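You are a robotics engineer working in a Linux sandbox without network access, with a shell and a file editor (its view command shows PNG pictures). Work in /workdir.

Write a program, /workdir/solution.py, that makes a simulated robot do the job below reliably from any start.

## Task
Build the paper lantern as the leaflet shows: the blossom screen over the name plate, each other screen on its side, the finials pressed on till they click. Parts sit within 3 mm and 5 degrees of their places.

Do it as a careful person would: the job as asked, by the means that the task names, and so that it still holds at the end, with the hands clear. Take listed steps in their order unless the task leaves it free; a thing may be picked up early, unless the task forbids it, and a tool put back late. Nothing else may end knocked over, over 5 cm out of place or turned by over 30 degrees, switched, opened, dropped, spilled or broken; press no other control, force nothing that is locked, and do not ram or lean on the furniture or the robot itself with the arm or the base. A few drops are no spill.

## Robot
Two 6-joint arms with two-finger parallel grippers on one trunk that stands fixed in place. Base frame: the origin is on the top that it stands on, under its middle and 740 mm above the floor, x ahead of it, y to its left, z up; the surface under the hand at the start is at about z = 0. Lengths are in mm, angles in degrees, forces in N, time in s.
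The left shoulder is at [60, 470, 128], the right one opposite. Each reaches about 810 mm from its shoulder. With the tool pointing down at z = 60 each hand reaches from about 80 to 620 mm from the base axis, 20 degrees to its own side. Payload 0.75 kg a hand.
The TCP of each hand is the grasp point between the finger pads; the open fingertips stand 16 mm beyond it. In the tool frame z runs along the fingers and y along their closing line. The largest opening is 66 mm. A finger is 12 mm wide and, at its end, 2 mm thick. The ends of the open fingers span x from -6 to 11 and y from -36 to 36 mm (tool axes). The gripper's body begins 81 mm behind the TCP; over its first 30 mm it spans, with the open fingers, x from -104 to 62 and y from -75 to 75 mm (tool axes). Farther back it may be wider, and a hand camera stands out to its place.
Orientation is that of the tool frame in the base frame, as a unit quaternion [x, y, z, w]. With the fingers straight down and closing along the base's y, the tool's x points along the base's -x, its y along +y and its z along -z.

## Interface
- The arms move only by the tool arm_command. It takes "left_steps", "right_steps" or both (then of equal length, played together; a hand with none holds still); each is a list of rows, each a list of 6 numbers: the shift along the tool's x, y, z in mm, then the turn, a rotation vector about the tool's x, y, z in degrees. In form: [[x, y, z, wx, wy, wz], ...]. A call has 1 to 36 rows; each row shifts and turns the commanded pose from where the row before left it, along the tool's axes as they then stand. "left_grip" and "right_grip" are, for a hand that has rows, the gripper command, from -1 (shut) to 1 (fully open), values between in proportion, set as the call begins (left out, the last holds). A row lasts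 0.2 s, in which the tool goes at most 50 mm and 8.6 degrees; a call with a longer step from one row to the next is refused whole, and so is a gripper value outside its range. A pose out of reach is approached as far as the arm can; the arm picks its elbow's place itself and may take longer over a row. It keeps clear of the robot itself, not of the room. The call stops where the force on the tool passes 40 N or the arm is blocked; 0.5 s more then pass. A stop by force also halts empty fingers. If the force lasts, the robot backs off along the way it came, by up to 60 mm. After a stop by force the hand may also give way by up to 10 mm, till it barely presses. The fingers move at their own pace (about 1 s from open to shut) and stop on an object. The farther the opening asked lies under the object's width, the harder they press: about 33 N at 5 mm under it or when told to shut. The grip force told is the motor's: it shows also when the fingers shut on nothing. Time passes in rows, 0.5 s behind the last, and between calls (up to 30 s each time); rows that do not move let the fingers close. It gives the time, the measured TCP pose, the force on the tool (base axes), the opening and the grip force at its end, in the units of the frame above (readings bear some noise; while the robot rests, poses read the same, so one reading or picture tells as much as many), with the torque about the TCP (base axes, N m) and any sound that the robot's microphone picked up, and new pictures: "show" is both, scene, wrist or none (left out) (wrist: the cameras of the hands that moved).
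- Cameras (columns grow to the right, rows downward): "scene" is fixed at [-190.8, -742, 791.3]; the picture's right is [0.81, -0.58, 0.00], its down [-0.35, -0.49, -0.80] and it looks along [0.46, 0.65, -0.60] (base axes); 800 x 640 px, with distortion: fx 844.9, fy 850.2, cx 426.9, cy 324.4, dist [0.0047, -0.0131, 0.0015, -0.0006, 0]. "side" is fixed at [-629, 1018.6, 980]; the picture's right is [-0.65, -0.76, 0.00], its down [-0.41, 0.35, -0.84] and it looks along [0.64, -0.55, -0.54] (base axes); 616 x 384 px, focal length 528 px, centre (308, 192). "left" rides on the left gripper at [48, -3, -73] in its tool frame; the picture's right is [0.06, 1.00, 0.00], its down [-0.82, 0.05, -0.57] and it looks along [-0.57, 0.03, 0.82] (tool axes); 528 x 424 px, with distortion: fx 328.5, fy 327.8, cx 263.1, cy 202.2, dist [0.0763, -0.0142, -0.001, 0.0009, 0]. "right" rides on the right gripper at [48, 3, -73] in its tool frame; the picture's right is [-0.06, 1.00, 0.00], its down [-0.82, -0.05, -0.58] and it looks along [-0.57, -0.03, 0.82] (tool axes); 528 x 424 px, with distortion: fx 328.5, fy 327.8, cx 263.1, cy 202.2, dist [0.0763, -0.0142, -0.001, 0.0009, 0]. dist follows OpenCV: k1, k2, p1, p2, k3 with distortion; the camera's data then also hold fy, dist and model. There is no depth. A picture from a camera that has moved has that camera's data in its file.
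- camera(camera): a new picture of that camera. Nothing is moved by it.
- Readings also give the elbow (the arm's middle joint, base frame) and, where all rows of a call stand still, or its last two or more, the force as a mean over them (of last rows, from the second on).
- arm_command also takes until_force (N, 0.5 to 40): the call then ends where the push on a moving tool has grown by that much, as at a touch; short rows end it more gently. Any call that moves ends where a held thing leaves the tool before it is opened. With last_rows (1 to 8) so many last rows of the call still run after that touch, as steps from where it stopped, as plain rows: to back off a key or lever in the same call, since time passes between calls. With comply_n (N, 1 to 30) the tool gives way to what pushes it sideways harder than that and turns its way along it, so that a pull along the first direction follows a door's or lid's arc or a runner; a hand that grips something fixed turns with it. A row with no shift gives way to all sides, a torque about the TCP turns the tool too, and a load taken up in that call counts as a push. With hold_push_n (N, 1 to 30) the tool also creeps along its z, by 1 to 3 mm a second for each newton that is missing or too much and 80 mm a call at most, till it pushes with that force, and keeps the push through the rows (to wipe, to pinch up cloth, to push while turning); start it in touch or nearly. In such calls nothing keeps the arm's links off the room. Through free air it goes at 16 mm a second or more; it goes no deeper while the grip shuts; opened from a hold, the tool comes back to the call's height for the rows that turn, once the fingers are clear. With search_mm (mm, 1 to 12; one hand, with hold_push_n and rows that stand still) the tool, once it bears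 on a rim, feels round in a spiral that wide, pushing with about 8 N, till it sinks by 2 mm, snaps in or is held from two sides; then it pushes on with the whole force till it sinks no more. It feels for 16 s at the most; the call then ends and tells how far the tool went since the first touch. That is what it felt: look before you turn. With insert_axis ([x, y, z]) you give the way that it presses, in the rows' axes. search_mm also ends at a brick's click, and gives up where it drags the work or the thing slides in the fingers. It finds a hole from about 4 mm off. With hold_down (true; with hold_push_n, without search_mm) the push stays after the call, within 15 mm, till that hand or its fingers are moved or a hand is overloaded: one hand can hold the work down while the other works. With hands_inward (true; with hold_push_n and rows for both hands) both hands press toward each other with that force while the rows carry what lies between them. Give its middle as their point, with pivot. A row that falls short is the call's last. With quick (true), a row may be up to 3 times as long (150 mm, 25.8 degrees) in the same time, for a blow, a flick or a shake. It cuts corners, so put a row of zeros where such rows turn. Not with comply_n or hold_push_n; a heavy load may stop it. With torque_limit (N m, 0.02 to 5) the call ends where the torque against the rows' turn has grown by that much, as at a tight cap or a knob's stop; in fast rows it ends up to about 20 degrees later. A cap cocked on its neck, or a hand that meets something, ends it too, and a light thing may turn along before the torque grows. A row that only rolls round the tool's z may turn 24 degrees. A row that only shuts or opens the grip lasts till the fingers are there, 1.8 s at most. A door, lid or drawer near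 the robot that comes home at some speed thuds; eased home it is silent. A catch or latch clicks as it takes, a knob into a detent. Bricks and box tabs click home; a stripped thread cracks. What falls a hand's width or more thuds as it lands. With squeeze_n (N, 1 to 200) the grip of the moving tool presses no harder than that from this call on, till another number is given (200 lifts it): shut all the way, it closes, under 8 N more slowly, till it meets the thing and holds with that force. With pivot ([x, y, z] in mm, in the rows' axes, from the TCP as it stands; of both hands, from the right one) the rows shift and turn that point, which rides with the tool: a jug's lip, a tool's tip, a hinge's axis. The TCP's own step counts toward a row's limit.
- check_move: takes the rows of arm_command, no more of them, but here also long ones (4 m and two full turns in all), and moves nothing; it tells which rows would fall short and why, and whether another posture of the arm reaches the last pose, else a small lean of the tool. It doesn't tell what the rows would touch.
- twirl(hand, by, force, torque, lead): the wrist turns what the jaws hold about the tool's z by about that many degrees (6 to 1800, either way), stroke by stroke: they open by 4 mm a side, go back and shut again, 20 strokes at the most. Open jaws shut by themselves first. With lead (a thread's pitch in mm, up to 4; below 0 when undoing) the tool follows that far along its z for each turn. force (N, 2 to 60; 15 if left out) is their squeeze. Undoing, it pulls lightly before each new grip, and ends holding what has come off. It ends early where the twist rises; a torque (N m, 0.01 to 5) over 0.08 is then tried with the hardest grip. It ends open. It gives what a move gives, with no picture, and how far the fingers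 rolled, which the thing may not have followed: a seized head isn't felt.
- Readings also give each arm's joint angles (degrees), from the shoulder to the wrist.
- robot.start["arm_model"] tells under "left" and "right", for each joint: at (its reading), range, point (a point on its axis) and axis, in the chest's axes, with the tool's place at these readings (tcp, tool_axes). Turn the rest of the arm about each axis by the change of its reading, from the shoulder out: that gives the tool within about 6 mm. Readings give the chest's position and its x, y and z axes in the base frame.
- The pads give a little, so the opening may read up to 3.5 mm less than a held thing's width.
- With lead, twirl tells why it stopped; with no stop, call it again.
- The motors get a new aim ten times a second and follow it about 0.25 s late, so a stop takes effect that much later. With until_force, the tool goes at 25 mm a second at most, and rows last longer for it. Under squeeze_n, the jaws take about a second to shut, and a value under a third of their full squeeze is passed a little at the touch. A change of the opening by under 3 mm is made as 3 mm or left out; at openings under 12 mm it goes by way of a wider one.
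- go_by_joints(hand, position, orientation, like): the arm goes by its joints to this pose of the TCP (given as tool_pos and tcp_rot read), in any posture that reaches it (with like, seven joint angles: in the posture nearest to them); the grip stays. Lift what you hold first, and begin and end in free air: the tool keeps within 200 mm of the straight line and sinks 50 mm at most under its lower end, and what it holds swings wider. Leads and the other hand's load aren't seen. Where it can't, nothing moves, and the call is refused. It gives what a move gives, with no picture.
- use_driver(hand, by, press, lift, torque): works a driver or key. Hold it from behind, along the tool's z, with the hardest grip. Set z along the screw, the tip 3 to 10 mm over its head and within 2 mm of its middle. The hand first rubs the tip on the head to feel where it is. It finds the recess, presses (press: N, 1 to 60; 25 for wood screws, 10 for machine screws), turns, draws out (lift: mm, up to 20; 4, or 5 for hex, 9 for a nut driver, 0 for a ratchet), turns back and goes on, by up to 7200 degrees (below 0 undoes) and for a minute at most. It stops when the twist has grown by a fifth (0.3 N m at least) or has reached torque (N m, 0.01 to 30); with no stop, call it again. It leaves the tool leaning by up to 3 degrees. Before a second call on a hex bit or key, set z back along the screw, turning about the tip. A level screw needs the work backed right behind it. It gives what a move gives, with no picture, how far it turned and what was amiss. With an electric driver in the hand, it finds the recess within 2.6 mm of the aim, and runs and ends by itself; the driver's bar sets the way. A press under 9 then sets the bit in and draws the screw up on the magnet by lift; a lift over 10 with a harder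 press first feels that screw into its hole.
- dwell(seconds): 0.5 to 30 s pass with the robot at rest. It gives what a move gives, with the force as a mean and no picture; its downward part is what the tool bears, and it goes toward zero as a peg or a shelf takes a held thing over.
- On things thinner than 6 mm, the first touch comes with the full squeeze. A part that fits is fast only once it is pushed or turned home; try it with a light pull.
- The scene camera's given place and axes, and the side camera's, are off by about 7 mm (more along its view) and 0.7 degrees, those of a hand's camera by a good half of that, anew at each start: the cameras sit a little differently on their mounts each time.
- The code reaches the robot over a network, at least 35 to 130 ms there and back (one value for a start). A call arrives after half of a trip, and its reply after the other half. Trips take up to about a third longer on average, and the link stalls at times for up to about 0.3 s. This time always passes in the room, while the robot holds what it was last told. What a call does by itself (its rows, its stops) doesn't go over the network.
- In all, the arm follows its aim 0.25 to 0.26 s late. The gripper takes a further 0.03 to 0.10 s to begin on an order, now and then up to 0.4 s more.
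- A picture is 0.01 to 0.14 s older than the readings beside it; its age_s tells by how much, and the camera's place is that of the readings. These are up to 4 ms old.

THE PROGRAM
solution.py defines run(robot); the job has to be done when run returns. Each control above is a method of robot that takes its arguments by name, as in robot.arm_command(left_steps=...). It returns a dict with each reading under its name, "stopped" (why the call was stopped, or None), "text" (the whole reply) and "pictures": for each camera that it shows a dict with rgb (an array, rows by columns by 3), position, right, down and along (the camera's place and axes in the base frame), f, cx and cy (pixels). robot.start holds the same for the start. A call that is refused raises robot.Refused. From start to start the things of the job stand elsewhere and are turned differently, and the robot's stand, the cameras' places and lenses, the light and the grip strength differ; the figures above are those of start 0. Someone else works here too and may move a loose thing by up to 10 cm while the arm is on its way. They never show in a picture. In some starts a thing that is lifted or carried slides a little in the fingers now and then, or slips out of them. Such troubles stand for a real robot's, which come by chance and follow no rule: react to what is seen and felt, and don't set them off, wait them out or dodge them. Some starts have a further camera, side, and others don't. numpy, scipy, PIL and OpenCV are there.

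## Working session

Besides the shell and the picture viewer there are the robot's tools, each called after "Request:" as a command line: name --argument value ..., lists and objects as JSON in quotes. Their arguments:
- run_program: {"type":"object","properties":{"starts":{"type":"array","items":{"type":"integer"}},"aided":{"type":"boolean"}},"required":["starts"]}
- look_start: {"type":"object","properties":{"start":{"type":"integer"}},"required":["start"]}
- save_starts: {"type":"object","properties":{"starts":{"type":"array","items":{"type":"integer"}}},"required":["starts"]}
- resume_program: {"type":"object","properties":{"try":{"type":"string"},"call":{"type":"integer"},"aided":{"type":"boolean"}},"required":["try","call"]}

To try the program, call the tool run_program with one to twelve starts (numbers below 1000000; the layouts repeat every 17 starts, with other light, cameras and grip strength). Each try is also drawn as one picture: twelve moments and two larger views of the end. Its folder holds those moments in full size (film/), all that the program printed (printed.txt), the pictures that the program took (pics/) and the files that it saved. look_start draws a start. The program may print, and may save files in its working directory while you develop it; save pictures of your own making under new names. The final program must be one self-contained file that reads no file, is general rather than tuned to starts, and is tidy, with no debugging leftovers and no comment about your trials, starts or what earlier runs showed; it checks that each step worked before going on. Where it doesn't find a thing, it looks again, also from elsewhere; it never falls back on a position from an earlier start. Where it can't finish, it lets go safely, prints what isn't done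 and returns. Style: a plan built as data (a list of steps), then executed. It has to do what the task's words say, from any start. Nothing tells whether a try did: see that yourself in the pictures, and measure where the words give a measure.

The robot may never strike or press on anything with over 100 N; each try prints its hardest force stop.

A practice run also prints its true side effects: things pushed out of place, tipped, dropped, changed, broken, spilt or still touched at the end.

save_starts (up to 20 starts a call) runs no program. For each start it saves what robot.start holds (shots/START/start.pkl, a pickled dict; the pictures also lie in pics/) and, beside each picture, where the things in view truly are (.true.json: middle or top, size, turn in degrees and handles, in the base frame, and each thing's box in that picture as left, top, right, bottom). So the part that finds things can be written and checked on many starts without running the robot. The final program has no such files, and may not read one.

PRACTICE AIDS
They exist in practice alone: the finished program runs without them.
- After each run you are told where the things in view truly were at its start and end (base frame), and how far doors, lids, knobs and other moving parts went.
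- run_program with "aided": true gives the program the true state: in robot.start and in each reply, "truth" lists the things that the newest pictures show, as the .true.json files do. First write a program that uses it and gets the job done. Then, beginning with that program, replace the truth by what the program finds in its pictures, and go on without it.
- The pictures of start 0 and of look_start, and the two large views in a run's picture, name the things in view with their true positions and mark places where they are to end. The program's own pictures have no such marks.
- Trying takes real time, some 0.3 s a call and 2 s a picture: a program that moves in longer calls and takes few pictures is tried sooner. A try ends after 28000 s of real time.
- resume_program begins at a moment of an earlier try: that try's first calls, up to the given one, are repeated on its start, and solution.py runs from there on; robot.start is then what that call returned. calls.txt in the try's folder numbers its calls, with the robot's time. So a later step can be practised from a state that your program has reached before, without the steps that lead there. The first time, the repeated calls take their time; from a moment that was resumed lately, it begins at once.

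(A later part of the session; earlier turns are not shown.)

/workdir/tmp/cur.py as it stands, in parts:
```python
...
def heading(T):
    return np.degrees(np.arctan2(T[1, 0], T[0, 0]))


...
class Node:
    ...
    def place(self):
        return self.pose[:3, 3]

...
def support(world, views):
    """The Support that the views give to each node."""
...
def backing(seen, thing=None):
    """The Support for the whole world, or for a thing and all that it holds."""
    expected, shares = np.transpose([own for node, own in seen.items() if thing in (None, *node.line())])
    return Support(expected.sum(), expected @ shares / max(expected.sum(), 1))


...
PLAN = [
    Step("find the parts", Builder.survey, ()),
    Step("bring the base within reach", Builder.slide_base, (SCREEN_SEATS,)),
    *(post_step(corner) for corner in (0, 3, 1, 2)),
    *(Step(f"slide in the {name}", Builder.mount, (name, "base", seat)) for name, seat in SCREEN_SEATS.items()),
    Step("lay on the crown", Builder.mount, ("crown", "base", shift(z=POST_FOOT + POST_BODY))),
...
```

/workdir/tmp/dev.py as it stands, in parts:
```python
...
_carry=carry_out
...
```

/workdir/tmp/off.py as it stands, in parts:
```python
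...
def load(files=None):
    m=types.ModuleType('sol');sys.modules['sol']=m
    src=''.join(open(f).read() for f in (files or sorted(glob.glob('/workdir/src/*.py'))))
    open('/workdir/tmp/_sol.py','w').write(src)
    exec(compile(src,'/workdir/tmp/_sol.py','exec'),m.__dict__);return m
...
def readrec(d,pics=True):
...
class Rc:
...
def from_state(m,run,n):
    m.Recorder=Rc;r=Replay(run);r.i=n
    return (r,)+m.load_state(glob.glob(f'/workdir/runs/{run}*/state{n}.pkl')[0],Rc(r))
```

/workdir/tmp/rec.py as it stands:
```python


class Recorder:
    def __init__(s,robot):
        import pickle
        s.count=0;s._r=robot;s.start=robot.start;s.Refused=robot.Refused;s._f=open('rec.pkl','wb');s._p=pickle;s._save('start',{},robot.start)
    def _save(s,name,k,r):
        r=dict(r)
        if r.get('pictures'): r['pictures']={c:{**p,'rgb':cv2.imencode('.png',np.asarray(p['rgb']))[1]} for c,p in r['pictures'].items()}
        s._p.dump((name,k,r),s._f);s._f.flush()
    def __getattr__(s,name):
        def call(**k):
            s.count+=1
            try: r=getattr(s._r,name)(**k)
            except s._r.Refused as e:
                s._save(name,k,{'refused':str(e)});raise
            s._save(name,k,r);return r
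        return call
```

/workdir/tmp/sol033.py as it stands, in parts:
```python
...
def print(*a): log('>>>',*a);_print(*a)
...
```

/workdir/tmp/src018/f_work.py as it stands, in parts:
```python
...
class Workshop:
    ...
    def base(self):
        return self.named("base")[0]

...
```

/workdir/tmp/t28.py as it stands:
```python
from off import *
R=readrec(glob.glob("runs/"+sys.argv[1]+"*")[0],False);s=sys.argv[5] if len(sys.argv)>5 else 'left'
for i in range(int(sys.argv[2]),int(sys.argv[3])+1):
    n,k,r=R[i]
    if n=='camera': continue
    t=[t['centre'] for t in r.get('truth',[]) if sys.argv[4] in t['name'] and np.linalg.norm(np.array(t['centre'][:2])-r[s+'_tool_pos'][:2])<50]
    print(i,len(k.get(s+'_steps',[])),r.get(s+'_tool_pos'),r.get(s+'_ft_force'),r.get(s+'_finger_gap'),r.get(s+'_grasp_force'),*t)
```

```bash
cd /workdir && grep -n "INJECT\|>>>\|MOVE.*finial\|found finial\|LOSE" runs/033_start133/log.txt | cut -c1-190 | tail -50; cat runs/033_start133/printed.txt | head -20 | cut -c1-150
```

```text
264:INJECT drop 376 crown [223.17 116.25 176.31]
265:>>> lay on the crown: injected drop
266:LOSE 380 crown [223.46 115.98 174.98] Support(expected=647, share=np.float64(0.8964451313755796))
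302:found finial [ 331.8  -172.88   16.  ] -78 0 base:76/0.91 screen r:249/0.92 snowflak:30/0.97 bamboo s:54/1.00 post:23/0.91 post:37/0.70 crown:154/0.92 finial:19/0.95
307:found finial [ 297.64 -229.61   16.  ] -69 0 base:77/0.91 screen r:249/0.92 snowflak:30/0.97 bamboo s:54/1.00 post:23/0.96 post:37/0.65 crown:154/0.92 finial:19/0.95 finial:29/0.83
312:found finial [ 104.87 -239.77   16.  ] 59 0 base:77/0.90 screen r:250/0.92 snowflak:30/0.97 bamboo s:54/1.00 post:23/0.96 post:39/0.64 crown:154/0.92 finial:20/0.95 finial:29/0.83 finial
348:found finial [ 392.56 -270.47   16.  ] 124 0 base:71/0.85 screen r:300/0.84 snowflak:30/1.00 bamboo s:30/1.00 post:32/0.81 crown:173/0.90 finial:24/0.96 finial:27/0.93 finial:31/0.87
350:MOVE 415 finial right 2.2 from [ 298.46 -229.31    0.  ] tilt 0 to [370.  -5.   0.]
354:INJECT drop 424 finial [ 297.5  -230.37   39.02]
355:>>> set a finial on pin 3: injected drop
356:LOSE 429 finial [ 297.94 -229.25   41.92] Support(expected=69, share=np.float64(0.9130434782608695))
369:found finial [ 281.52 -246.08   11.3 ] -138 90 screen r:275/0.91 finial:19/0.68 finial:22/0.95 finial:25/0.76
370:MOVE 433 finial right 3.8 from [ 392.7  -270.77    0.  ] tilt 10 to [380.  -5.   0.]
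376:INJECT drop 444 finial [ 401.35 -227.37   73.45]
377:>>> set a finial on pin 3: injected drop
378:LOSE 449 finial [ 402.29 -226.26   73.66] Support(expected=78, share=np.float64(0.6153846153846154))
391:found finial [ 439.03 -188.12   11.3 ] 96 90 base:10/0.70 screen r:212/0.90 finial:25/0.88 finial:28/1.00 finial:13/0.77
392:MOVE 453 finial right 5.4 from [ 105.08 -239.49    0.  ] tilt 10 to [370.  -5.   0.]
401:MOVE 473 finial left 10.5 from [370.66  -4.46   0.  ] tilt 0 to [180.14 193.42 155.21]
412:INJECT drop 493 finial [179.71 192.34 185.65]
413:>>> set a finial on pin 3: injected drop
436:MOVE 538 finial right 3.8 from [ 333.15 -172.45   -0.  ] tilt 0 to [370.  -5.   0.]
445:MOVE 558 finial left 17.4 from [369.93  -4.74  -0.  ] tilt 10 to [146.17  73.31 155.27]
469:MOVE 608 finial right 16.8 from [ 441.05 -201.96   11.3 ] tilt 35 to [370.  -5.   0.]
478:MOVE 628 finial left 9.0 from [369.63  -5.44   0.  ] tilt 0 to [266.39  39.31 155.46]
480:LOSE 631 finial [369.39  -5.01  16.  ] Support(expected=45, share=np.float64(0.4444444444444444))
485:found finial [365.62  -4.04  16.  ] 152 0 screen r:152/0.75 finial:50/0.82
486:>>> set a finial on pin 1: the finial is not where it was
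489:MOVE 637 finial left 8.8 from [366.04  -4.23   0.  ] tilt 0 to [280.5   39.92 155.29]
502:>>> set a finial on pin 1: the finial does not go in
514:>>> set a finial on pin 1: the finial does not go in
522:>>> set a finial on pin 1: the finial does not go in
530:>>> set a finial on pin 1: the finial does not go in
538:>>> set a finial on pin 1: the finial does not go in
546:>>> set a finial on pin 1: the finial does not go in
551:>>> Not done: set a finial on pin 1; press home the finial on pin 1; look over the finials; set a finial on pin 2; press home the finial on pin 2; check the lantern
lay on the crown: injected drop
set a finial on pin 3: injected drop
set a finial on pin 3: injected drop
set a finial on pin 3: injected drop
set a finial on pin 1: the finial is not where it was
set a finial on pin 1: the finial does not go in
set a finial on pin 1: the finial does not go in
set a finial on pin 1: the finial does not go in
set a finial on pin 1: the finial does not go in
set a finial on pin 1: the finial does not go in
set a finial on pin 1: the finial does not go in
Not done: set a finial on pin 1; press home the finial on pin 1; look over the finials; set a finial on pin 2; press home the finial on pin 2; check t
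```

```bash
cd /workdir && sed -n 455,552p runs/033_start133/log.txt | grep -v "   bear\|   match" | cut -c1-210
```

```text
    miss [-0.32 -0.94 20.77 -0.35  0.31 -0.05] inhand [ 0.27 -0.24 -0.04 -0.68 -0.75 -0.05] 20.5 [ 0.5 -3.6  0.4]
look 580 lr base:75/0.99 screen r:183/0.86 post rac:30/0.97 snowflak:32/1.00 leaf scr:30/0.73 bamboo s:52/0.98 post:67/0.75 post:49/0.80 post:18/0.72 crown:548/0.81 finial:89/0.78 finial:24/0.67
    miss [-0.18  0.16 14.74 -0.19  0.07 -0.06] inhand [ 0.22 -0.24 -0.07 -0.68 -0.61  0.02] 20.5 [ 1.6 -4.5  0.9]
look 586 lr base:77/0.91 screen r:155/0.79 post rac:40/0.97 snowflak:34/0.97 leaf scr:22/0.41 bamboo s:52/0.94 post:59/0.98 post:49/0.69 post:11/1.00 crown:460/0.91 finial:80/0.84 finial:60/0.82
SITS finial True [-0.88 -0.22  1.86  0.24  0.2   0.01] 80 0.84
===== 586 16 press home the finial on pin 4 188
look 590 lr base:106/0.97 screen r:245/0.99 post rac:71/0.97 leaf scr:12/0.25 post:7/1.00 crown:140/0.66 finial:53/0.92 finial:13/1.00 finial:17/1.00
look 593 lr base:98/1.00 screen r:280/0.98 post rac:62/0.98 leaf scr:34/0.68 post:11/0.73 crown:209/0.70 finial:55/0.91 finial:13/1.00
look 596 lr base:104/1.00 screen r:247/0.97 post rac:57/0.98 leaf scr:35/0.69 post:17/0.82 crown:190/0.77 finial:59/0.76 finial:14/1.00 finial:10/0.00
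SITS finial True [-0.8  -0.2   1.94  0.77  0.21 -0.03] 59 0.76
===== 606 17 look over the finials 191
watch right True [ 360.28 -215.99   11.3 ] [ 340.19 -241.96  230.5 ] 10
look 608 r screen r:195/0.90 finial:28/1.00 finial:11/0.91
===== 608 18 set a finial on pin 1 192
MOVE 608 finial right 16.8 from [ 441.05 -201.96   11.3 ] tilt 35 to [370.  -5.   0.]
look 610 r finial:45/0.84
look 612 r finial:61/0.80
  closed 616 [-0.43  0.38  0.99  0.08  0.28  0.07] 21.1
look 618 r finial:68/0.79
    miss [-205.84   36.21   33.85   14.39   87.8   -14.83] inhand [ 0.9   0.21 -1.49  0.91 -2.02 -0.56] 21.1 [ 0.2  0.8 -2.1]
look 620 r base:115/0.81 screen r:39/1.00 leaf scr:25/0.92 bamboo s:12/0.50 post:19/0.89 post:14/0.71 post:69/0.91 crown:83/0.81 finial:69/0.62
    miss [-0.72 -0.06 36.25 -0.53  0.61  0.04] inhand [ 0.86  0.21 -1.09  0.95 -2.34 -0.68] 21.1 [0.1 0.7 1.3]
look 628 r base:162/0.89 screen r:34/1.00 post rac:12/1.00 leaf scr:50/0.90 bamboo s:12/0.42 post:17/1.00 post:15/0.80 post:87/0.93 crown:90/0.98 finial:27/0.81
MOVE 628 finial left 9.0 from [369.63  -5.44   0.  ] tilt 0 to [266.39  39.31 155.46]
look 631 l screen r:153/0.76 finial:45/0.44
LOSE 631 finial [369.39  -5.01  16.  ] Support(expected=45, share=np.float64(0.4444444444444444))
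found finial [365.62  -4.04  16.  ] 152 0 screen r:152/0.75 finial:50/0.82
>>> set a finial on pin 1: the finial is not where it was
watch right True [ 323.99 -125.01   13.65] [ 310.03 -154.25  232.66] 10
look 637 r base:15/1.00 screen r:257/0.88 crown:16/0.50 finial:16/0.75
MOVE 637 finial left 8.8 from [366.04  -4.23   0.  ] tilt 0 to [280.5   39.92 155.29]
look 640 l screen r:67/0.60 finial:55/0.87
look 642 l screen r:35/0.74 finial:67/0.91
  closed 646 [ 0.81  0.79  2.57 -0.43  0.3  -0.02] 20.5
look 648 l screen r:49/0.47 finial:83/0.52
    miss [ -79.19  -58.94 -131.99   -0.55   -0.38   35.07] inhand [-1.48 -0.   -2.91 -0.07 -0.03  0.03] 20.5 [ 0.1 -1.  -2.1]
watch right True [280.5   39.94 166.3 ] [ 211.74 -135.78  277.24] 39
look 652 lr base:14/0.86 screen r:243/0.90 snowflak:22/1.00 bamboo s:76/0.87 post:47/0.70 post:44/0.45 crown:349/0.76 finial:29/0.72 finial:97/0.57
    miss [-0.01 -6.36 35.98  0.03 -0.18  2.16] inhand [-1.19  0.07 -3.09  0.04 -0.81  0.09] 20.5 [ 2.7 -5.1  2.2]
look 656 lr base:14/1.00 screen r:238/0.91 snowflak:18/1.00 leaf scr:28/0.00 bamboo s:80/0.91 post:48/0.75 post:37/0.41 crown:334/0.75 finial:29/0.62 finial:89/0.54
    miss [-0.22  0.54 19.85  0.05 -0.11 -0.02] inhand [-1.16  0.09 -3.1   0.06 -0.77  0.16] 20.5 [ 3.  -5.5  1. ]
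look 659 lr base:15/1.00 screen r:224/0.89 snowflak:16/1.00 leaf scr:27/0.00 bamboo s:81/0.94 post:48/0.79 post:37/0.38 crown:340/0.71 finial:29/0.69 finial:93/0.57
    miss [-0.54  0.59 15.33 -0.    0.15 -0.31] inhand [-1.17  0.08 -3.09  0.01 -0.81  0.23] 20.5 [ 3.1 -5.3  2.6]
>>> set a finial on pin 1: the finial does not go in
watch right True [275.82  36.86 166.56] [ 209.44 -137.75  277.84] 39
look 668 lr base:13/0.92 screen r:254/0.91 snowflak:25/1.00 leaf scr:12/0.00 bamboo s:74/0.85 post:16/1.00 post:47/0.40 crown:370/0.71 finial:26/0.62 finial:79/0.56
    miss [-0.48 -0.32 43.77  0.51 -5.42 -0.  ] inhand [-4.14  0.07 -1.15  0.61  5.06  0.19] 19.4 [-1.6  4.3 -1.9]
look 672 lr base:15/1.00 screen r:209/0.89 snowflak:22/0.95 leaf scr:16/0.50 bamboo s:65/0.91 post:16/1.00 post:56/0.43 crown:362/0.66 finial:26/0.69 finial:75/0.55
    miss [  2.75   0.68  22.54  -0.45 -10.5    0.29] inhand [-5.89  0.13 -2.67  0.07 15.46  0.17] 19.4 [ 1.8 -4.4  1.7]
look 675 lr base:15/1.00 screen r:159/0.89 snowflak:21/1.00 bamboo s:59/0.97 post:16/1.00 post:56/0.30 crown:347/0.65 finial:26/0.65 finial:76/0.64
    miss [-0.82 -0.82 14.95 -0.43 -0.3  -0.5 ] inhand [-5.9   0.07 -2.7  -0.15 15.63  0.47] 19.4 [ 1.9 -5.   0.9]
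look 679 lr base:15/1.00 screen r:163/0.87 snowflak:24/0.96 bamboo s:56/0.98 post:16/1.00 post:58/0.47 crown:343/0.66 finial:26/0.69 finial:75/0.63
    miss [-0.45  0.35 23.05  0.16  0.13 -0.05] inhand [-5.97  0.04 -2.53 -0.23 15.74  0.72] 19.4 [-0.4 -2.2  0.5]
look 682 lr base:15/0.93 screen r:147/0.88 snowflak:20/1.00 leaf scr:6/0.00 bamboo s:60/0.97 post:16/1.00 post:57/0.25 crown:345/0.67 finial:26/0.69 finial:73/0.64
    miss [ 0.25 -0.17 13.94 -0.05  0.08 -0.23] inhand [-5.97  0.02 -2.6  -0.32 15.8   0.96] 19.4 [ 0.7 -0.6  1.4]
>>> set a finial on pin 1: the finial does not go in
watch right True [275.61  36.42 166.54] [ 264.23 -132.47  234.53] 50
look 691 lr base:19/0.58 screen r:231/0.87 snowflak:17/1.00 leaf scr:7/1.00 bamboo s:49/0.98 post:65/0.74 post:86/0.65 post:10/0.70 crown:338/0.67 finial:16/0.94 finial:16/0.56 finial:75/0.75
    miss [-0.62 -0.99 43.15  0.12  0.07  0.61] inhand [-6.14  0.03 -2.52 -0.29 16.22  1.01] 19.4 [-0.8  3.4 -1.3]
look 695 lr base:18/0.61 screen r:162/0.87 snowflak:18/0.94 leaf scr:10/0.80 bamboo s:56/0.91 post:66/0.67 post:104/0.56 post:11/0.64 crown:345/0.64 finial:16/0.94 finial:16/0.44 finial:75/0.72
    miss [-0.24 -0.25 22.57 -0.13 -0.33  0.02] inhand [-6.24  0.02 -2.42 -0.31 16.6   1.03] 19.4 [ 0.2 -0.5  0.3]
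look 698 lr base:17/0.53 screen r:147/0.88 snowflak:15/0.93 leaf scr:13/0.54 bamboo s:60/0.90 post:65/0.74 post:107/0.57 post:7/0.86 crown:349/0.59 finial:16/0.94 finial:16/0.50 finial:75/0.61
    miss [-0.05  0.27 13.47 -0.15 -0.52 -0.  ] inhand [-6.44  0.03 -2.23 -0.34 17.03  1.08] 19.4 [ 2.7 -3.2  0.1]
>>> set a finial on pin 1: the finial does not go in
watch right True [274.65  36.57 166.48] [ 270.99 -119.39  261.31] 40
look 707 lr base:28/0.54 screen r:225/0.89 snowflak:19/1.00 leaf scr:8/1.00 bamboo s:49/1.00 post:67/0.69 post:81/0.65 post:6/0.83 post:8/0.88 crown:351/0.66 finial:15/0.73 finial:18/0.56 finial:79/0.63
    miss [ 0.82 -0.43 41.58  0.57 -1.   -0.11] inhand [-6.74  0.06 -2.09  0.29 18.29  1.41] 19.4 [-1.4  2.  -1.2]
look 711 lr base:25/0.48 screen r:154/0.88 snowflak:11/1.00 leaf scr:10/0.80 bamboo s:54/0.96 post:67/0.73 post:97/0.55 post:6/0.50 crown:343/0.66 finial:15/0.80 finial:18/0.67 finial:81/0.57
    miss [-1.3  -0.02 18.56  0.17 -0.67 -0.08] inhand [-6.92  0.11 -1.77  0.49 18.73  1.47] 19.4 [ 2.2 -3.6  1.3]
look 714 lr base:31/0.58 screen r:138/0.88 snowflak:9/1.00 leaf scr:13/0.62 bamboo s:56/1.00 post:67/0.67 post:92/0.57 post:6/0.50 crown:349/0.65 finial:15/0.80 finial:18/0.72 finial:82/0.55
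    miss [-0.73 -0.01 14.84  0.1  -0.43 -0.13] inhand [-7.04  0.12 -1.62  0.48 19.01  1.54] 19.4 [ 2.3 -5.1  1.2]
>>> set a finial on pin 1: the finial does not go in
watch right False [273.46  36.41 166.55] [ 273.15 -119.96  262.5 ] 40
look 722 lr base:32/0.62 screen r:215/0.88 snowflak:19/1.00 leaf scr:8/1.00 bamboo s:49/0.98 post:67/0.70 post:76/0.66 post:7/0.86 post:9/0.89 crown:339/0.68 finial:15/0.80 finial:18/0.50 finial:81/0.63
    miss [-0.85  0.26 43.53  0.38  0.28 -0.1 ] inhand [-6.96  0.1  -1.83  0.72 18.97  1.83] 19.4 [-2.3  2.6 -2. ]
look 726 lr base:30/0.63 screen r:150/0.89 snowflak:11/1.00 leaf scr:11/0.73 bamboo s:54/0.91 post:67/0.69 post:96/0.58 post:7/0.71 crown:346/0.65 finial:15/0.93 finial:18/0.61 finial:82/0.59
    miss [-0.14 -0.13 19.73 -0.13 -0.23 -0.16] inhand [-6.96  0.11 -1.8   0.71 18.97  1.94] 19.4 [ 1.6 -2.4  2.1]
look 729 lr base:30/0.63 screen r:137/0.89 snowflak:10/1.00 leaf scr:13/0.62 bamboo s:56/1.00 post:67/0.66 post:95/0.59 post:7/0.86 crown:349/0.65 finial:15/0.87 finial:18/0.50 finial:84/0.57
    miss [ 0.13  0.08 15.47  0.29 -0.15 -0.06] inhand [-7.01  0.11 -1.7   0.65 19.05  2.03] 19.4 [ 1.1 -2.8  0.8]
>>> set a finial on pin 1: the finial does not go in
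watch right False [272.53  36.44 166.52] [ 273.3  -119.63  262.52] 40
look 737 lr base:31/0.61 screen r:203/0.87 snowflak:20/0.95 leaf scr:8/1.00 bamboo s:49/1.00 post:67/0.75 post:74/0.69 post:7/0.86 post:10/0.90 crown:337/0.69 finial:15/0.87 finial:18/0.67 finial:71/0.68
    miss [-1.21  0.81 42.94 -0.37 -1.58 -0.34] inhand [-7.61  0.13 -1.05  0.53 20.99  2.12] 19.4 [-1.1  3.  -1.7]
look 741 lr base:26/0.58 screen r:137/0.88 snowflak:12/1.00 leaf scr:9/0.89 bamboo s:53/0.98 post:67/0.67 post:96/0.64 post:7/0.86 crown:341/0.68 finial:15/0.87 finial:18/0.61 finial:72/0.64
    miss [-0.93 -0.72 20.14 -0.13 -0.54 -0.24] inhand [-7.6   0.12 -1.15  0.51 21.27  2.29] 19.4 [ 2.1 -4.4  0.9]
look 744 lr base:31/0.61 screen r:112/0.89 snowflak:10/1.00 leaf scr:14/0.64 bamboo s:57/0.98 post:67/0.69 post:93/0.58 post:7/0.86 crown:355/0.66 finial:16/0.88 finial:18/0.61 finial:69/0.62
    miss [ 0.65 -0.55 13.58 -0.14  0.11 -0.3 ] inhand [-7.52  0.11 -1.19  0.5  21.01  2.46] 19.4 [ 2.5 -4.8  0.4]
>>> set a finial on pin 1: the finial does not go in
===== 746 -1 draw the hands clear 233
look 749 l screen r:10/1.00 finial:52/0.75
    miss [ -77.4   -66.89 -107.75    0.18    0.46   37.29] inhand [-7.56  0.09 -1.16  0.51 20.86  2.5 ] 19.4 [-0.3 -0.4  1.1]
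look 757 l screen r:14/1.00 finial:74/0.84
>>> Not done: set a finial on pin 1; press home the finial on pin 1; look over the finials; set a finial on pin 2; press home the finial on pin 2; check the lantern
```

```bash
cd /workdir && cat tmp/off.py | head -40; cd tmp 2>/dev/null && cd .. && python3 tmp/t28.py 033_start133 600 670 finial | cut -c1-200
```

```text
import sys,types,pickle,glob,time,numpy as np,cv2
sys.path.insert(0,'/workdir/tmp')
np.set_printoptions(precision=2,suppress=True,linewidth=200)
def load(files=None):
    m=types.ModuleType('sol');sys.modules['sol']=m
    src=''.join(open(f).read() for f in (files or sorted(glob.glob('/workdir/src/*.py'))))
    open('/workdir/tmp/_sol.py','w').write(src)
    exec(compile(src,'/workdir/tmp/_sol.py','exec'),m.__dict__);return m
def overlay(m,world,view,sc=2):
    e=m.expected_edges(world,view)
    o,s=m.find_edges(view,e,np.full(len(e.owner),4.))
    ok=((np.abs(o)<1.2)&(s>.15)).any(1)
    im=cv2.resize((255*(np.clip(view.rgb,0,255)/255)**.75).astype('u1')[...,::-1].copy(),None,fx=sc,fy=sc,interpolation=cv2.INTER_CUBIC)
    for p,k in zip(e.pixel,ok):
        cv2.circle(im,tuple(np.round(((p+.5)*sc-.5)*16).astype(int)),16 if sc>1.2 else 10,(0,255,0) if k else (255,0,255),-1,cv2.LINE_AA,4)
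    return im
def mosaic(ims,nc,f='/workdir/tmp/a.png'):
    ims=list(ims)
    while len(ims)%nc: ims.append(ims[0]*0)
    cv2.imwrite(f,np.vstack([np.hstack(ims[i:i+nc]) for i in range(0,len(ims),nc)]))
def readrec(d,pics=True):
    out=[];f=open(d+'/rec.pkl','rb')
    while True:
        try: n,k,r=pickle.load(f)
        except Exception: return out
        if pics:
            for p in (r.get('pictures') or {}).values(): p['rgb']=cv2.imdecode(p['rgb'],1)
        out.append((n,k,r))

class Done(Exception): pass
class Replay:
    class Refused(Exception): pass
    def __init__(s,d,stop=None):
        s.R=readrec(glob.glob('/workdir/runs/'+d+'*')[0]);s.start=s.R[0][2];s.i=0;s.stop=stop
    def __getattr__(s,name):
        def call(**k):
            s.i+=1
            if s.i>=len(s.R) or (s.stop and s.i>s.stop): raise Done()
            n,kk,r=s.R[s.i]
            assert n==name and kk.get('camera')==k.get('camera'),(s.i,n,name)
600 2 [151.2, 73.3, 199.5] [0.9, -0.8, 12.3] 12.6 2.7 [147.0, 72.0, 173.0]
601 2 [151.1, 73.8, 199.3] [0.3, -1.6, 15.3] 12.8 3.5 [147.0, 72.0, 173.0]
602 2 [151.3, 73.0, 199.3] [-0.2, -1.6, 15.3] 13.0 3.8 [147.0, 71.0, 173.0]
603 2 [151.2, 74.1, 198.2] [0.9, -1.1, 17.9] 13.1 4.1 [147.0, 72.0, 172.0]
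604 2 [150.7, 75.6, 198.2] [0.7, 2.9, 8.8] 13.3 4.9 [147.0, 73.0, 172.0]
605 6 [150.8, 75.5, 198.4] [-0.2, 0.3, 0.9] 38.2 0.1 [147.0, 74.0, 172.0]
606 10 [151.3, 75.6, 249.8] [-1.6, 3.0, -1.8] 38.2 0.1 [147.0, 74.0, 172.0]
607 0 [151.3, 75.4, 250.1] [0.0, 1.7, -1.8] 38.2 0.0 [147.0, 74.0, 172.0]
609 0 [151.2, 75.1, 250.3] [0.3, 1.1, -1.3] 38.2 0.1 [147.0, 74.0, 172.0]
611 0 [151.2, 75.0, 250.3] [-0.4, 0.8, -0.9] 38.2 0.0 [147.0, 74.0, 172.0]
613 0 [151.2, 75.0, 250.3] [0.1, 1.6, 0.1] 38.2 0.1 [147.0, 74.0, 172.0]
614 0 [151.2, 74.9, 250.3] [-0.2, 1.2, -1.1] 38.2 0.0 [147.0, 74.0, 172.0]
615 0 [151.2, 74.9, 250.2] [-0.2, 1.0, -0.7] 38.2 0.1 [147.0, 74.0, 172.0]
616 0 [151.2, 74.9, 250.2] [-0.6, 1.1, -0.6] 38.2 0.0 [147.0, 74.0, 172.0]
617 0 [151.2, 74.8, 250.1] [0.0, 1.0, 0.0] 38.2 0.1 [147.0, 74.0, 172.0]
619 0 [151.2, 74.8, 250.0] [0.5, 1.2, -0.4] 38.2 0.1 [147.0, 74.0, 172.0]
621 0 [151.2, 74.7, 249.9] [0.7, 1.0, -0.1] 38.2 0.0 [147.0, 74.0, 172.0]
622 0 [151.2, 74.7, 249.9] [0.4, 1.1, -0.4] 38.2 0.2 [147.0, 74.0, 172.0]
623 0 [151.2, 74.7, 249.9] [0.1, 1.0, 0.2] 38.2 0.0 [147.0, 74.0, 172.0]
624 0 [151.2, 74.7, 249.8] [-0.6, 0.9, 0.5] 38.2 0.1 [147.0, 74.0, 172.0]
625 0 [151.2, 74.7, 249.8] [0.7, 0.5, 0.9] 38.2 0.0 [147.0, 74.0, 172.0]
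626 0 [151.2, 74.6, 249.8] [-0.1, 0.5, 0.0] 38.2 0.2 [147.0, 74.0, 172.0]
627 0 [151.2, 74.6, 249.8] [-0.2, 0.1, 0.2] 38.2 0.0 [147.0, 74.0, 172.0]
629 0 [151.2, 74.6, 249.6] [-0.3, 0.2, 0.1] 38.2 0.1 [147.0, 74.0, 172.0]
630 17 [374.0, -5.0, 102.2] [1.1, -3.4, 0.8] 38.2 0.1 [370.0, -1.0, 16.0]
632 6 [373.8, -5.1, 101.8] [1.0, -1.5, 0.2] 48.2 0.1 [370.0, -1.0, 16.0]
633 9 [375.1, -6.6, 130.8] [1.6, -2.3, -1.3] 48.2 0.1 [370.0, -1.0, 16.0]
634 0 [375.0, -6.8, 131.8] [1.1, -2.4, -1.3] 48.2 0.1 [370.0, -1.0, 16.0]
635 22 [292.0, 423.0, 257.5] [2.6, -0.6, 0.6] 48.2 0.0
636 0 [291.8, 423.1, 257.4] [1.1, -0.6, -0.4] 48.2 0.1
638 0 [291.6, 422.9, 257.4] [1.0, -0.3, 1.2] 48.2 0.1
639 23 [370.3, -3.3, 94.8] [3.7, -5.8, 1.2] 38.2 0.1 [370.0, -1.0, 16.0]
641 5 [372.0, -1.8, 59.1] [3.9, -6.2, 0.7] 38.2 0.0 [370.0, -1.0, 16.0]
643 6 [372.5, -2.2, 44.1] [0.6, -0.9, 2.0] 38.2 0.0 [370.0, -1.0, 16.0]
644 5 [372.3, -1.8, 30.6] [0.4, -0.4, 0.9] 38.2 0.1 [370.0, -1.0, 16.0]
645 4 [371.4, -2.4, 21.5] [0.6, -0.3, 2.1] 38.2 0.0 [370.0, -1.0, 16.0]
646 6 [370.9, -1.4, 19.5] [-2.4, 5.2, 1.4] 20.5 28.4 [370.0, -1.0, 16.0]
647 10 [370.9, -2.0, 42.3] [0.1, -1.0, -2.1] 20.5 29.1 [370.0, -2.0, 39.0]
649 14 [283.9, 41.0, 209.7] [3.6, -6.6, 2.0] 20.5 28.9 [283.0, 41.0, 206.0]
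650 0 [283.5, 41.2, 210.2] [2.7, -5.1, 2.2] 20.5 29.5 [282.0, 41.0, 207.0]
653 5 [278.0, 37.7, 199.9] [2.4, -5.9, 1.3] 20.5 29.3 [277.0, 38.0, 197.0]
654 3 [277.0, 38.1, 194.0] [3.0, -5.5, 1.0] 20.5 28.7 [276.0, 38.0, 191.0]
657 3 [277.1, 37.7, 189.5] [3.1, -5.3, 2.6] 20.5 29.4 [276.0, 38.0, 186.0]
660 5 [277.7, 37.5, 186.0] [1.8, -4.1, 7.2] 20.5 28.4 [277.0, 37.0, 183.0]
661 6 [278.4, 36.6, 183.5] [1.6, -2.7, 16.2] 19.6 29.0 [278.0, 34.0, 181.0]
662 6 [278.4, 36.7, 183.4] [0.7, -2.0, 15.6] 19.6 28.8 [278.0, 34.0, 181.0]
663 9 [278.0, 36.7, 214.7] [-2.6, 5.3, -2.2] 19.6 29.0 [278.0, 34.0, 212.0]
664 0 [278.1, 36.5, 214.7] [-3.2, 4.6, -2.2] 19.6 28.5 [278.0, 33.0, 212.0]
665 4 [277.6, 39.0, 219.7] [-2.5, 5.1, -1.3] 19.6 29.1 [278.0, 36.0, 217.0]
666 0 [277.6, 38.8, 219.8] [-1.6, 4.3, -1.9] 19.4 28.6 [278.0, 36.0, 217.0]
669 5 [277.0, 39.5, 201.1] [2.5, -5.7, 1.0] 19.6 28.8 [277.0, 36.0, 199.0]
670 3 [275.2, 40.5, 195.8] [1.8, -4.4, 1.7] 19.4 28.8 [275.0, 37.0, 193.0]
```

```bash
cd /workdir && cat > tmp/t34.py <<'E'
from off import *
R=readrec(glob.glob("runs/"+sys.argv[1]+"*")[0],False)
last=None
for i in range(int(sys.argv[2]),int(sys.argv[3])+1):
    n,k,r=R[i]
    t=[(t['name'],t['centre'],t.get('turn')) for t in r.get('truth',[]) if any(s in t['name'] for s in sys.argv[4:])]
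    if t!=last and t: print(i,n,t)
    last=t or last
E
python3 tmp/t34.py 033_start133 580 700 base crown | cut -c1-200; sed -n 476,490p runs/033_start133/log.txt | cut -c1-200
```

```text
580 camera [('lantern base', [223.0, 117.0, 54.0], None), ('crown frame', [223.0, 118.0, 150.0], None)]
583 arm_command [('lantern base', [223.0, 117.0, 54.0], None), ('crown frame', [223.0, 117.0, 150.0], None)]
598 arm_command [('lantern base', [223.0, 117.0, 54.0], None), ('crown frame', [222.0, 117.0, 150.0], None)]
599 arm_command [('lantern base', [223.0, 117.0, 54.0], None), ('crown frame', [223.0, 117.0, 150.0], None)]
600 arm_command [('lantern base', [223.0, 117.0, 54.0], None), ('crown frame', [223.0, 116.0, 150.0], None)]
601 arm_command [('lantern base', [223.0, 117.0, 54.0], None), ('crown frame', [223.0, 117.0, 150.0], None)]
602 arm_command [('lantern base', [223.0, 117.0, 54.0], None), ('crown frame', [223.0, 116.0, 150.0], None)]
603 arm_command [('lantern base', [223.0, 117.0, 54.0], None), ('crown frame', [223.0, 117.0, 150.0], None)]
683 arm_command [('lantern base', [223.0, 117.0, 54.0], None), ('crown frame', [223.0, 116.0, 150.0], None)]
686 arm_command [('lantern base', [223.0, 117.0, 54.0], None), ('crown frame', [223.0, 117.0, 150.0], None)]
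699 arm_command [('lantern base', [223.0, 117.0, 54.0], None), ('crown frame', [223.0, 116.0, 150.0], None)]
700 arm_command [('lantern base', [223.0, 117.0, 54.0], None), ('crown frame', [224.0, 114.0, 151.0], None)]
    miss [-0.72 -0.06 36.25 -0.53  0.61  0.04] inhand [ 0.86  0.21 -1.09  0.95 -2.34 -0.68] 21.1 [0.1 0.7 1.3]
look 628 r base:162/0.89 screen r:34/1.00 post rac:12/1.00 leaf scr:50/0.90 bamboo s:12/0.42 post:17/1.00 post:15/0.80 post:87/0.93 crown:90/0.98 finial:27/0.81
MOVE 628 finial left 9.0 from [369.63  -5.44   0.  ] tilt 0 to [266.39  39.31 155.46]
look 631 l screen r:153/0.76 finial:45/0.44
LOSE 631 finial [369.39  -5.01  16.  ] Support(expected=45, share=np.float64(0.4444444444444444))
   match gold 0.82 [365.61  -3.8    0.  ] 153
   bear finial 0.82 True [365.62  -4.04   0.  ] finial:50/0.82
   match gold 0.66 [369.23  -3.45   0.  ] -164
   bear finial 0.51 False [382.19   0.37  11.3 ] finial:39/0.51
found finial [365.62  -4.04  16.  ] 152 0 screen r:152/0.75 finial:50/0.82
>>> set a finial on pin 1: the finial is not where it was
watch right True [ 323.99 -125.01   13.65] [ 310.03 -154.25  232.66] 10
look 637 r base:15/1.00 screen r:257/0.88 crown:16/0.50 finial:16/0.75
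MOVE 637 finial left 8.8 from [366.04  -4.23   0.  ] tilt 0 to [280.5   39.92 155.29]
look 640 l screen r:67/0.60 finial:55/0.87
```

```bash
cd /workdir && cat tmp/mo.py; python3 tmp/mo.py 033_start133 0.6 3 o631_left o637_right o640_left o658_left o659_left o659_right 2>&1 | tail -3; ls runs/033_start133 | grep "o6[3-5]"
```

```text
import sys,cv2,numpy as np,glob
# mo.py dir scale ncols names...
d=glob.glob('/workdir/runs/'+sys.argv[1]+'*')[0];sc=float(sys.argv[2]);nc=int(sys.argv[3]);ims=[]
for n in sys.argv[4:]:
    n,*crop=n.split(':')
    f=sorted(glob.glob(d+'/'+n+'*'))[0];im=cv2.imread(f)
    if crop:
        x,y,w,h=map(int,crop[0].split(','));im=im[y:y+h,x:x+w]
    im=cv2.resize(im,None,fx=sc,fy=sc,interpolation=cv2.INTER_AREA if sc<1 else cv2.INTER_CUBIC);cv2.putText(im,f.split('/')[-1][:-4],(5,im.shape[0]-6),0,.5,(0,255,255),1);ims.append(im)
H=max(i.shape[0] for i in ims);W=max(i.shape[1] for i in ims)
ims=[np.pad(i,((0,H-i.shape[0]),(0,W-i.shape[1]),(0,0))) for i in ims]
while len(ims)%nc: ims.append(ims[0]*0)
cv2.imwrite('/workdir/tmp/a.png',np.vstack([np.hstack(ims[i:i+nc]) for i in range(0,len(ims),nc)]))
    f=sorted(glob.glob(d+'/'+n+'*'))[0];im=cv2.imread(f)
      ~~~~~~~~~~~~~~~~~~~~~~~~~~~~~~^^^
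IndexError: list index out of range
o631_left.jpg
o637_right.jpg
o640_left.jpg
o642_left.jpg
o648_left.jpg
o652_left.jpg
o652_right.jpg
o656_left.jpg
o656_right.jpg
o659_left.jpg
o659_right.jpg
```

```bash
cd /workdir && python3 tmp/mo.py 033_start133 0.55 3 o628_right o631_left o637_right o652_left o659_left o659_right
```

```text
(no output)
```

View /workdir/tmp/a.png

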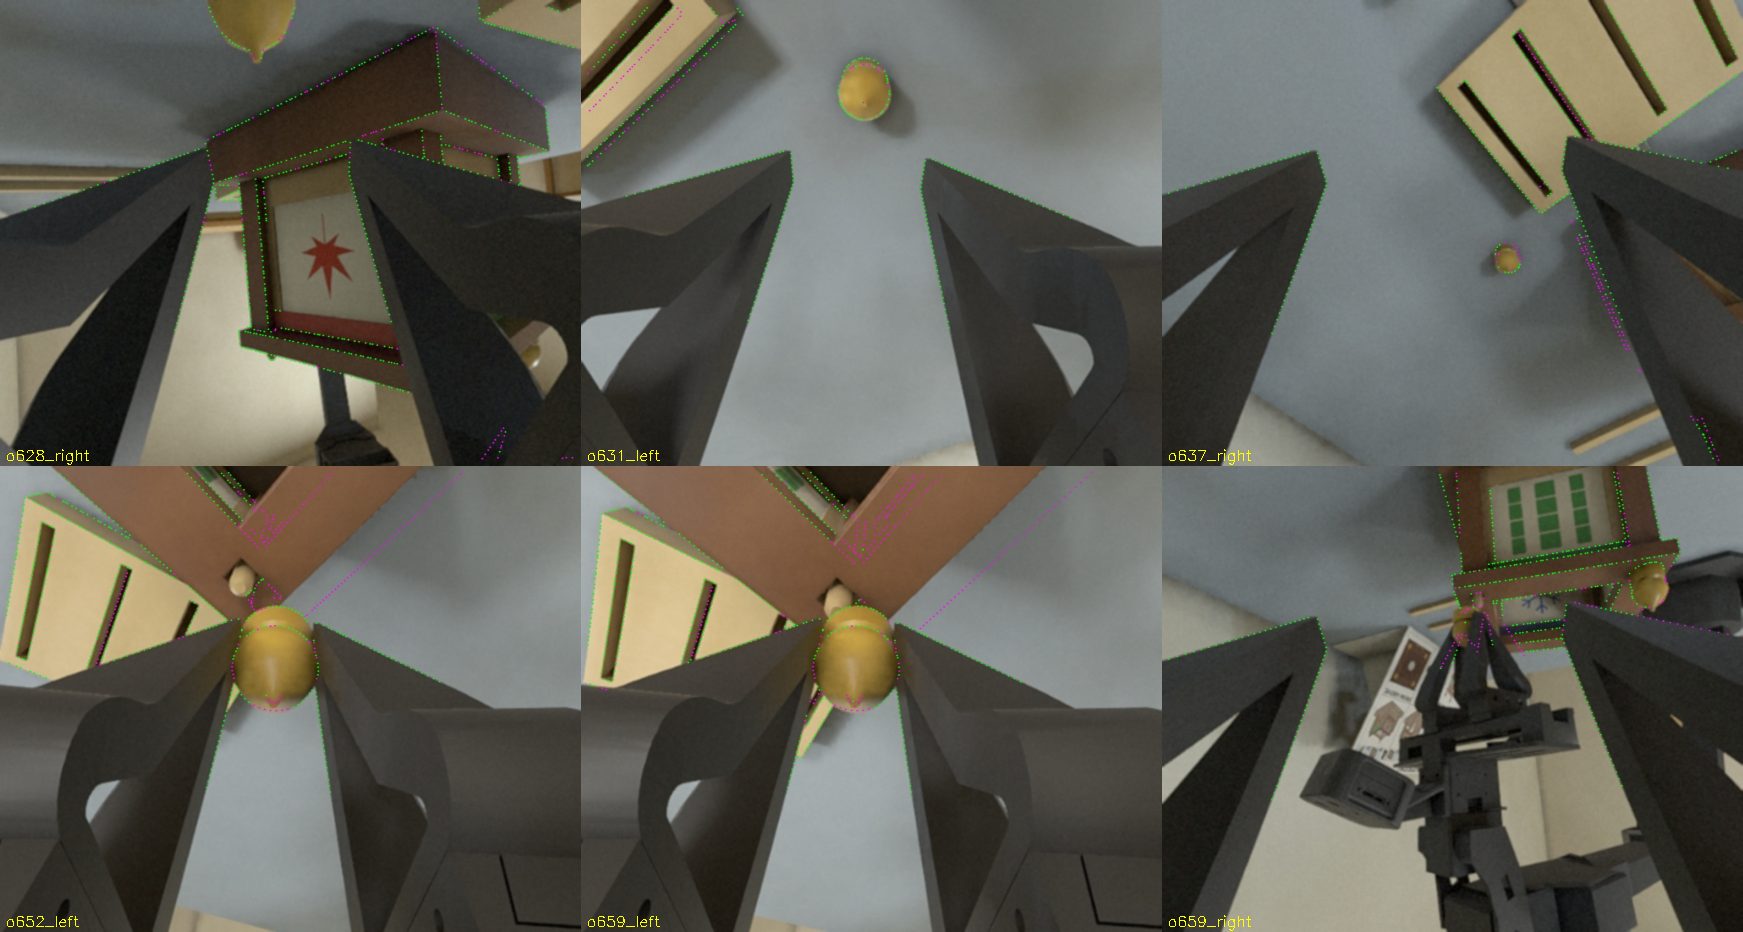

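```bash
cd /workdir && cat tmp/t30.py; sed -n 40,60p tmp/off.py; ls runs/033_start133/state*
```

```text
from off import *
import os
# replay from a state with the present code, log to stdout
m=load(sorted(glob.glob('/workdir/src/*.py'))+['/workdir/tmp/rec.py','/workdir/tmp/dev.py'])
r,b,i=from_state(m,sys.argv[1],int(sys.argv[2]));r.stop=int(sys.argv[3])
for a in b.arms: a.robot=Rc(r)
os.makedirs('/workdir/runs/off',exist_ok=True);os.chdir('/workdir/runs/off')
m.log=lambda *a:print(*a)
try:
    for st in m.PLAN[i:]: m._carry(b,st,(m.Trouble,))
except Done: pass
            assert n==name and kk.get('camera')==k.get('camera'),(s.i,n,name)
            if 'refused' in r: raise s.Refused(r['refused'])
            return r
        return call
def replay(m,d,stop=None):
    import os
    r=Replay(d,stop);m.Recorder=lambda x:x
    os.makedirs('/workdir/runs/off',exist_ok=True);os.chdir('/workdir/runs/off')
    try: m.run(r)
    except Done: pass
    os.chdir('/workdir');return r

class Rc:
    def __init__(s,r): s.r=r;s.start=r.start;s.Refused=r.Refused
    count=property(lambda s:s.r.i)
    def __getattr__(s,n): return getattr(s.r,n)
def from_state(m,run,n):
    m.Recorder=Rc;r=Replay(run);r.i=n
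    return (r,)+m.load_state(glob.glob(f'/workdir/runs/{run}*/state{n}.pkl')[0],Rc(r))
runs/033_start133/state0.pkl
runs/033_start133/state122.pkl
runs/033_start133/state151.pkl
runs/033_start133/state198.pkl
runs/033_start133/state21.pkl
runs/033_start133/state252.pkl
runs/033_start133/state302.pkl
runs/033_start133/state356.pkl
runs/033_start133/state388.pkl
runs/033_start133/state415.pkl
runs/033_start133/state50.pkl
runs/033_start133/state522.pkl
runs/033_start133/state536.pkl
runs/033_start133/state538.pkl
runs/033_start133/state586.pkl
runs/033_start133/state606.pkl
runs/033_start133/state608.pkl
runs/033_start133/state746.pkl
runs/033_start133/state79.pkl
```

```bash
cd /workdir && cat > tmp/t35.py <<'E'
from off import *
import os
m=load(sorted(glob.glob('/workdir/src/*.py'))+['/workdir/tmp/rec.py','/workdir/tmp/dev.py'])
r,b,i=from_state(m,sys.argv[1],int(sys.argv[2]));r.stop=int(sys.argv[3])
for a in b.arms: a.robot=Rc(r)
os.makedirs('/workdir/runs/off',exist_ok=True);os.chdir('/workdir/runs/off')
m.log=lambda *a:print(*a)
_fit=m.fit
def fit(w,v,**k):
    p0=b.base.place.copy();h0=m.heading(b.base.pose);sd=np.sqrt(np.diag(w.doubt)[b.base.span]);sc=np.sqrt(np.diag(w.doubt)[b.crown.span])
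    _fit(w,v,**k);s=m.support(w,v)
    print('      fit',k,'base',p0,'->',b.base.place,round(m.heading(b.base.pose)-h0,1),'sd',sd[[0,1,5]],sc[:2],' '.join(f'{t.name[:8]}:{a}/{q:.2f}' for t,(a,q) in s.items() if a>0),round(m.backing(s).evidence))
m.fit=fit
try:
    for st in m.PLAN[i:]: m._carry(b,st,(m.Trouble,))
except Done: pass
E
python3 tmp/t35.py 033_start133 608 660 | grep -v "   bear\|   match" | cut -c1-260
```

```text
MOVE 608 finial right 16.8 from [ 441.05 -201.96   11.3 ] tilt 35 to [370.  -5.   0.]
      fit {'starts': 6} base [223.03 115.56  -0.  ] -> [223.06 115.59  -0.  ] 0.0 sd [0.52 0.54 0.28] [0.17 0.14] finger:67/1.00 finger:66/1.00 screen r:1/1.00 finial:45/0.84 165
look 610 r finial:45/0.84
      fit {'starts': 6} base [223.06 115.59  -0.  ] -> [223.09 115.63  -0.  ] 0.0 sd [0.6  0.61 0.33] [0.17 0.15] finger:67/1.00 finger:66/1.00 finial:61/0.80 170
look 612 r finial:61/0.80
  closed 616 [-0.43  0.38  0.99  0.08  0.28  0.07] 21.1
      fit {'starts': 6} base [223.09 115.63  -0.  ] -> [223.1  115.63  -0.  ] 0.0 sd [0.67 0.68 0.38] [0.18 0.15] finger:52/1.00 finger:54/1.00 finial:68/0.79 146
look 618 r finial:68/0.79
    miss [-205.84   36.21   33.85   14.39   87.8   -14.83] inhand [ 0.9   0.21 -1.49  0.91 -2.02 -0.56] 21.1 [ 0.2  0.8 -2.1]
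      fit {'starts': 6} base [223.1  115.63  -0.  ] -> [223.94 115.1   -0.  ] -0.1 sd [0.73 0.75 0.42] [0.18 0.16] finger:5/0.20 finger:49/0.88 finger:54/0.98 base:115/0.81 screen r:39/1.00 post rac:1/1.00 leaf scr:25/0.92 bamboo s:12/0.50 post:19/0.89 post:14
look 620 r base:115/0.81 screen r:39/1.00 leaf scr:25/0.92 bamboo s:12/0.50 post:19/0.89 post:14/0.71 post:69/0.91 crown:83/0.81 finial:69/0.62
    miss [-0.72 -0.06 36.25 -0.53  0.61  0.04] inhand [ 0.86  0.21 -1.09  0.95 -2.34 -0.68] 21.1 [0.1 0.7 1.3]
      fit {'starts': 6} base [223.94 115.1   -0.  ] -> [223.71 115.42  -0.  ] -0.1 sd [0.51 0.62 0.23] [0.16 0.16] finger:2/1.00 finger:2/0.00 finger:63/0.92 finger:64/0.94 base:162/0.89 screen r:34/1.00 post rac:12/1.00 leaf scr:50/0.90 bamboo s:12/0.42 post:
look 628 r base:162/0.89 screen r:34/1.00 post rac:12/1.00 leaf scr:50/0.90 bamboo s:12/0.42 post:17/1.00 post:15/0.80 post:87/0.93 crown:90/0.98 finial:27/0.81
MOVE 628 finial left 9.0 from [369.63  -5.44   0.  ] tilt 0 to [266.39  39.31 155.46]
      fit {'starts': 6} base [223.71 115.42  -0.  ] -> [223.59 115.38  -0.  ] 0.0 sd [0.47 0.54 0.22] [0.16 0.16] finger:66/1.00 finger:66/1.00 screen r:153/0.76 finial:45/0.44 208
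look 631 l screen r:153/0.76 finial:45/0.44
LOSE 631 finial [369.39  -5.01  16.  ] Support(expected=45, share=np.float64(0.4444444444444444))
      fit {'starts': 10} base [223.59 115.38  -0.  ] -> [223.59 115.38  -0.  ] 0.0 sd [0.47 0.53 0.22] [0.16 0.16] finger:66/1.00 finger:66/1.00 screen r:152/0.75 finial:50/0.82 240
      fit {'starts': 10} base [223.59 115.38  -0.  ] -> [223.59 115.37  -0.  ] 0.0 sd [0.47 0.53 0.22] [0.16 0.16] finger:66/1.00 finger:66/1.00 screen r:154/0.77 finial:39/0.51 215
found finial [365.62  -4.04  16.  ] 152 0 screen r:152/0.75 finial:50/0.82
>>> set a finial on pin 1: the finial is not where it was
set a finial on pin 1: the finial is not where it was
watch right True [ 323.99 -125.01   13.65] [ 310.03 -154.25  232.66] 10
      fit {'starts': 6} base [223.59 115.38  -0.  ] -> [223.76 115.6   -0.  ] -0.1 sd [0.56 0.61 0.28] [0.17 0.16] finger:59/0.97 finger:60/1.00 base:6/1.00 screen r:257/0.88 post:7/0.14 crown:14/0.07 finial:16/0.69 305
      fit {'starts': 14} base [223.59 115.38  -0.  ] -> [235.   114.53  -0.  ] 2.0 sd [6.03 6.03 3.61] [0.45 0.45] finger:58/0.97 finger:60/1.00 base:15/1.00 screen r:257/0.88 post:3/1.00 crown:16/0.50 finial:16/0.75 333
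look 637 r base:15/1.00 screen r:257/0.88 crown:16/0.50 finial:16/0.75
MOVE 637 finial left 8.8 from [366.04  -4.23   0.  ] tilt 0 to [280.5   39.92 155.29]
      fit {'starts': 6} base [235.   114.53  -0.  ] -> [235.01 114.54  -0.  ] -0.0 sd [0.85 0.69 0.41] [0.45 0.39] finger:66/1.00 finger:66/1.00 screen r:68/0.60 finial:55/0.87 187
look 640 l screen r:68/0.60 finial:55/0.87
      fit {'starts': 6} base [235.01 114.54  -0.  ] -> [235.01 114.54  -0.  ] -0.0 sd [0.9  0.74 0.45] [0.45 0.39] finger:66/1.00 finger:66/1.00 screen r:36/0.75 finial:67/0.91 205
look 642 l screen r:36/0.75 finial:67/0.91
  closed 646 [ 0.8   0.79  2.58 -0.43  0.3  -0.03] 20.5
      fit {'starts': 6} base [235.01 114.54  -0.  ] -> [235.01 114.55  -0.  ] -0.0 sd [0.95 0.8  0.48] [0.46 0.39] finger:48/0.98 finger:49/0.98 screen r:49/0.47 finial:85/0.47 85
look 648 l screen r:49/0.47 finial:85/0.47
    miss [ -79.18  -58.95 -131.99   -0.56   -0.17   35.08] inhand [-1.4   0.03 -2.93 -0.01 -0.23  0.02] 20.5 [ 0.1 -1.  -2.1]
watch right True [280.5   39.94 166.3 ] [ 211.74 -135.78  277.24] 39
      fit {'starts': 6} base [235.01 114.55  -0.  ] -> [235.61 112.3   -0.  ] -1.1 sd [0.99 0.86 0.52] [0.46 0.39] finger:62/0.98 finger:69/0.94 finger:41/0.95 finger:60/1.00 base:1/1.00 screen r:242/0.91 snowflak:27/0.56 leaf scr:28/0.04 bamboo s:77/0.58 post
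      fit {'starts': 14} base [235.01 114.55  -0.  ] -> [233.94 112.9   -0.  ] -1.5 sd [0.99 0.86 0.52] [0.46 0.39] finger:56/0.96 finger:65/0.72 finger:43/0.98 finger:60/1.00 base:14/0.86 screen r:243/0.90 snowflak:22/1.00 bamboo s:76/0.87 post:47/0.70 post:4
look 652 lr base:14/0.86 screen r:243/0.90 snowflak:22/1.00 bamboo s:76/0.87 post:47/0.70 post:42/0.50 crown:347/0.76 finial:29/0.72 finial:97/0.57
    miss [-0.04 -6.39 35.95  0.   -0.15  2.19] inhand [-1.19  0.07 -3.08  0.01 -0.84  0.06] 20.5 [ 2.7 -5.1  2.2]
      fit {'starts': 6} base [233.94 112.9   -0.  ] -> [233.7  112.77  -0.  ] -0.1 sd [0.55 0.68 0.35] [0.33 0.3 ] finger:58/0.91 finger:58/0.67 finger:41/0.98 finger:60/1.00 base:14/1.00 screen r:238/0.90 snowflak:18/1.00 leaf scr:28/0.00 bamboo s:80/0.91 pos
      fit {'starts': 14} base [233.94 112.9   -0.  ] -> [233.82 112.78  -0.  ] -0.1 sd [0.55 0.68 0.35] [0.33 0.3 ] finger:57/0.91 finger:57/0.68 finger:40/0.97 finger:60/1.00 base:13/1.00 screen r:238/0.90 snowflak:18/1.00 leaf scr:27/0.00 bamboo s:80/0.91 po
look 656 lr base:14/1.00 screen r:238/0.90 snowflak:18/1.00 leaf scr:28/0.00 bamboo s:80/0.91 post:48/0.75 post:37/0.41 crown:334/0.75 finial:29/0.62 finial:91/0.56
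    miss [-0.23  0.53 19.8   0.02 -0.08  0.01] inhand [-1.17  0.09 -3.06  0.03 -0.79  0.12] 20.5 [ 3.  -5.5  1. ]
      fit {'starts': 6} base [233.7  112.77  -0.  ] -> [233.68 112.76  -0.  ] -0.0 sd [0.52 0.63 0.33] [0.3  0.28] finger:59/0.86 finger:52/0.71 finger:41/0.98 finger:60/1.00 base:15/1.00 screen r:224/0.89 snowflak:16/1.00 leaf scr:27/0.00 bamboo s:81/0.94 pos
      fit {'starts': 14} base [233.7  112.77  -0.  ] -> [233.76 112.7   -0.  ] -0.1 sd [0.52 0.63 0.33] [0.3  0.28] finger:57/0.88 finger:53/0.72 finger:41/0.98 finger:60/1.00 base:16/1.00 screen r:224/0.89 snowflak:16/1.00 leaf scr:28/0.00 bamboo s:81/0.93 po
look 659 lr base:15/1.00 screen r:224/0.89 snowflak:16/1.00 leaf scr:27/0.00 bamboo s:81/0.94 post:48/0.79 post:36/0.39 crown:341/0.71 finial:29/0.69 finial:93/0.57
    miss [-0.55  0.57 15.34 -0.02  0.16 -0.27] inhand [-1.16  0.08 -3.1  -0.01 -0.82  0.19] 20.5 [ 3.1 -5.3  2.6]
```

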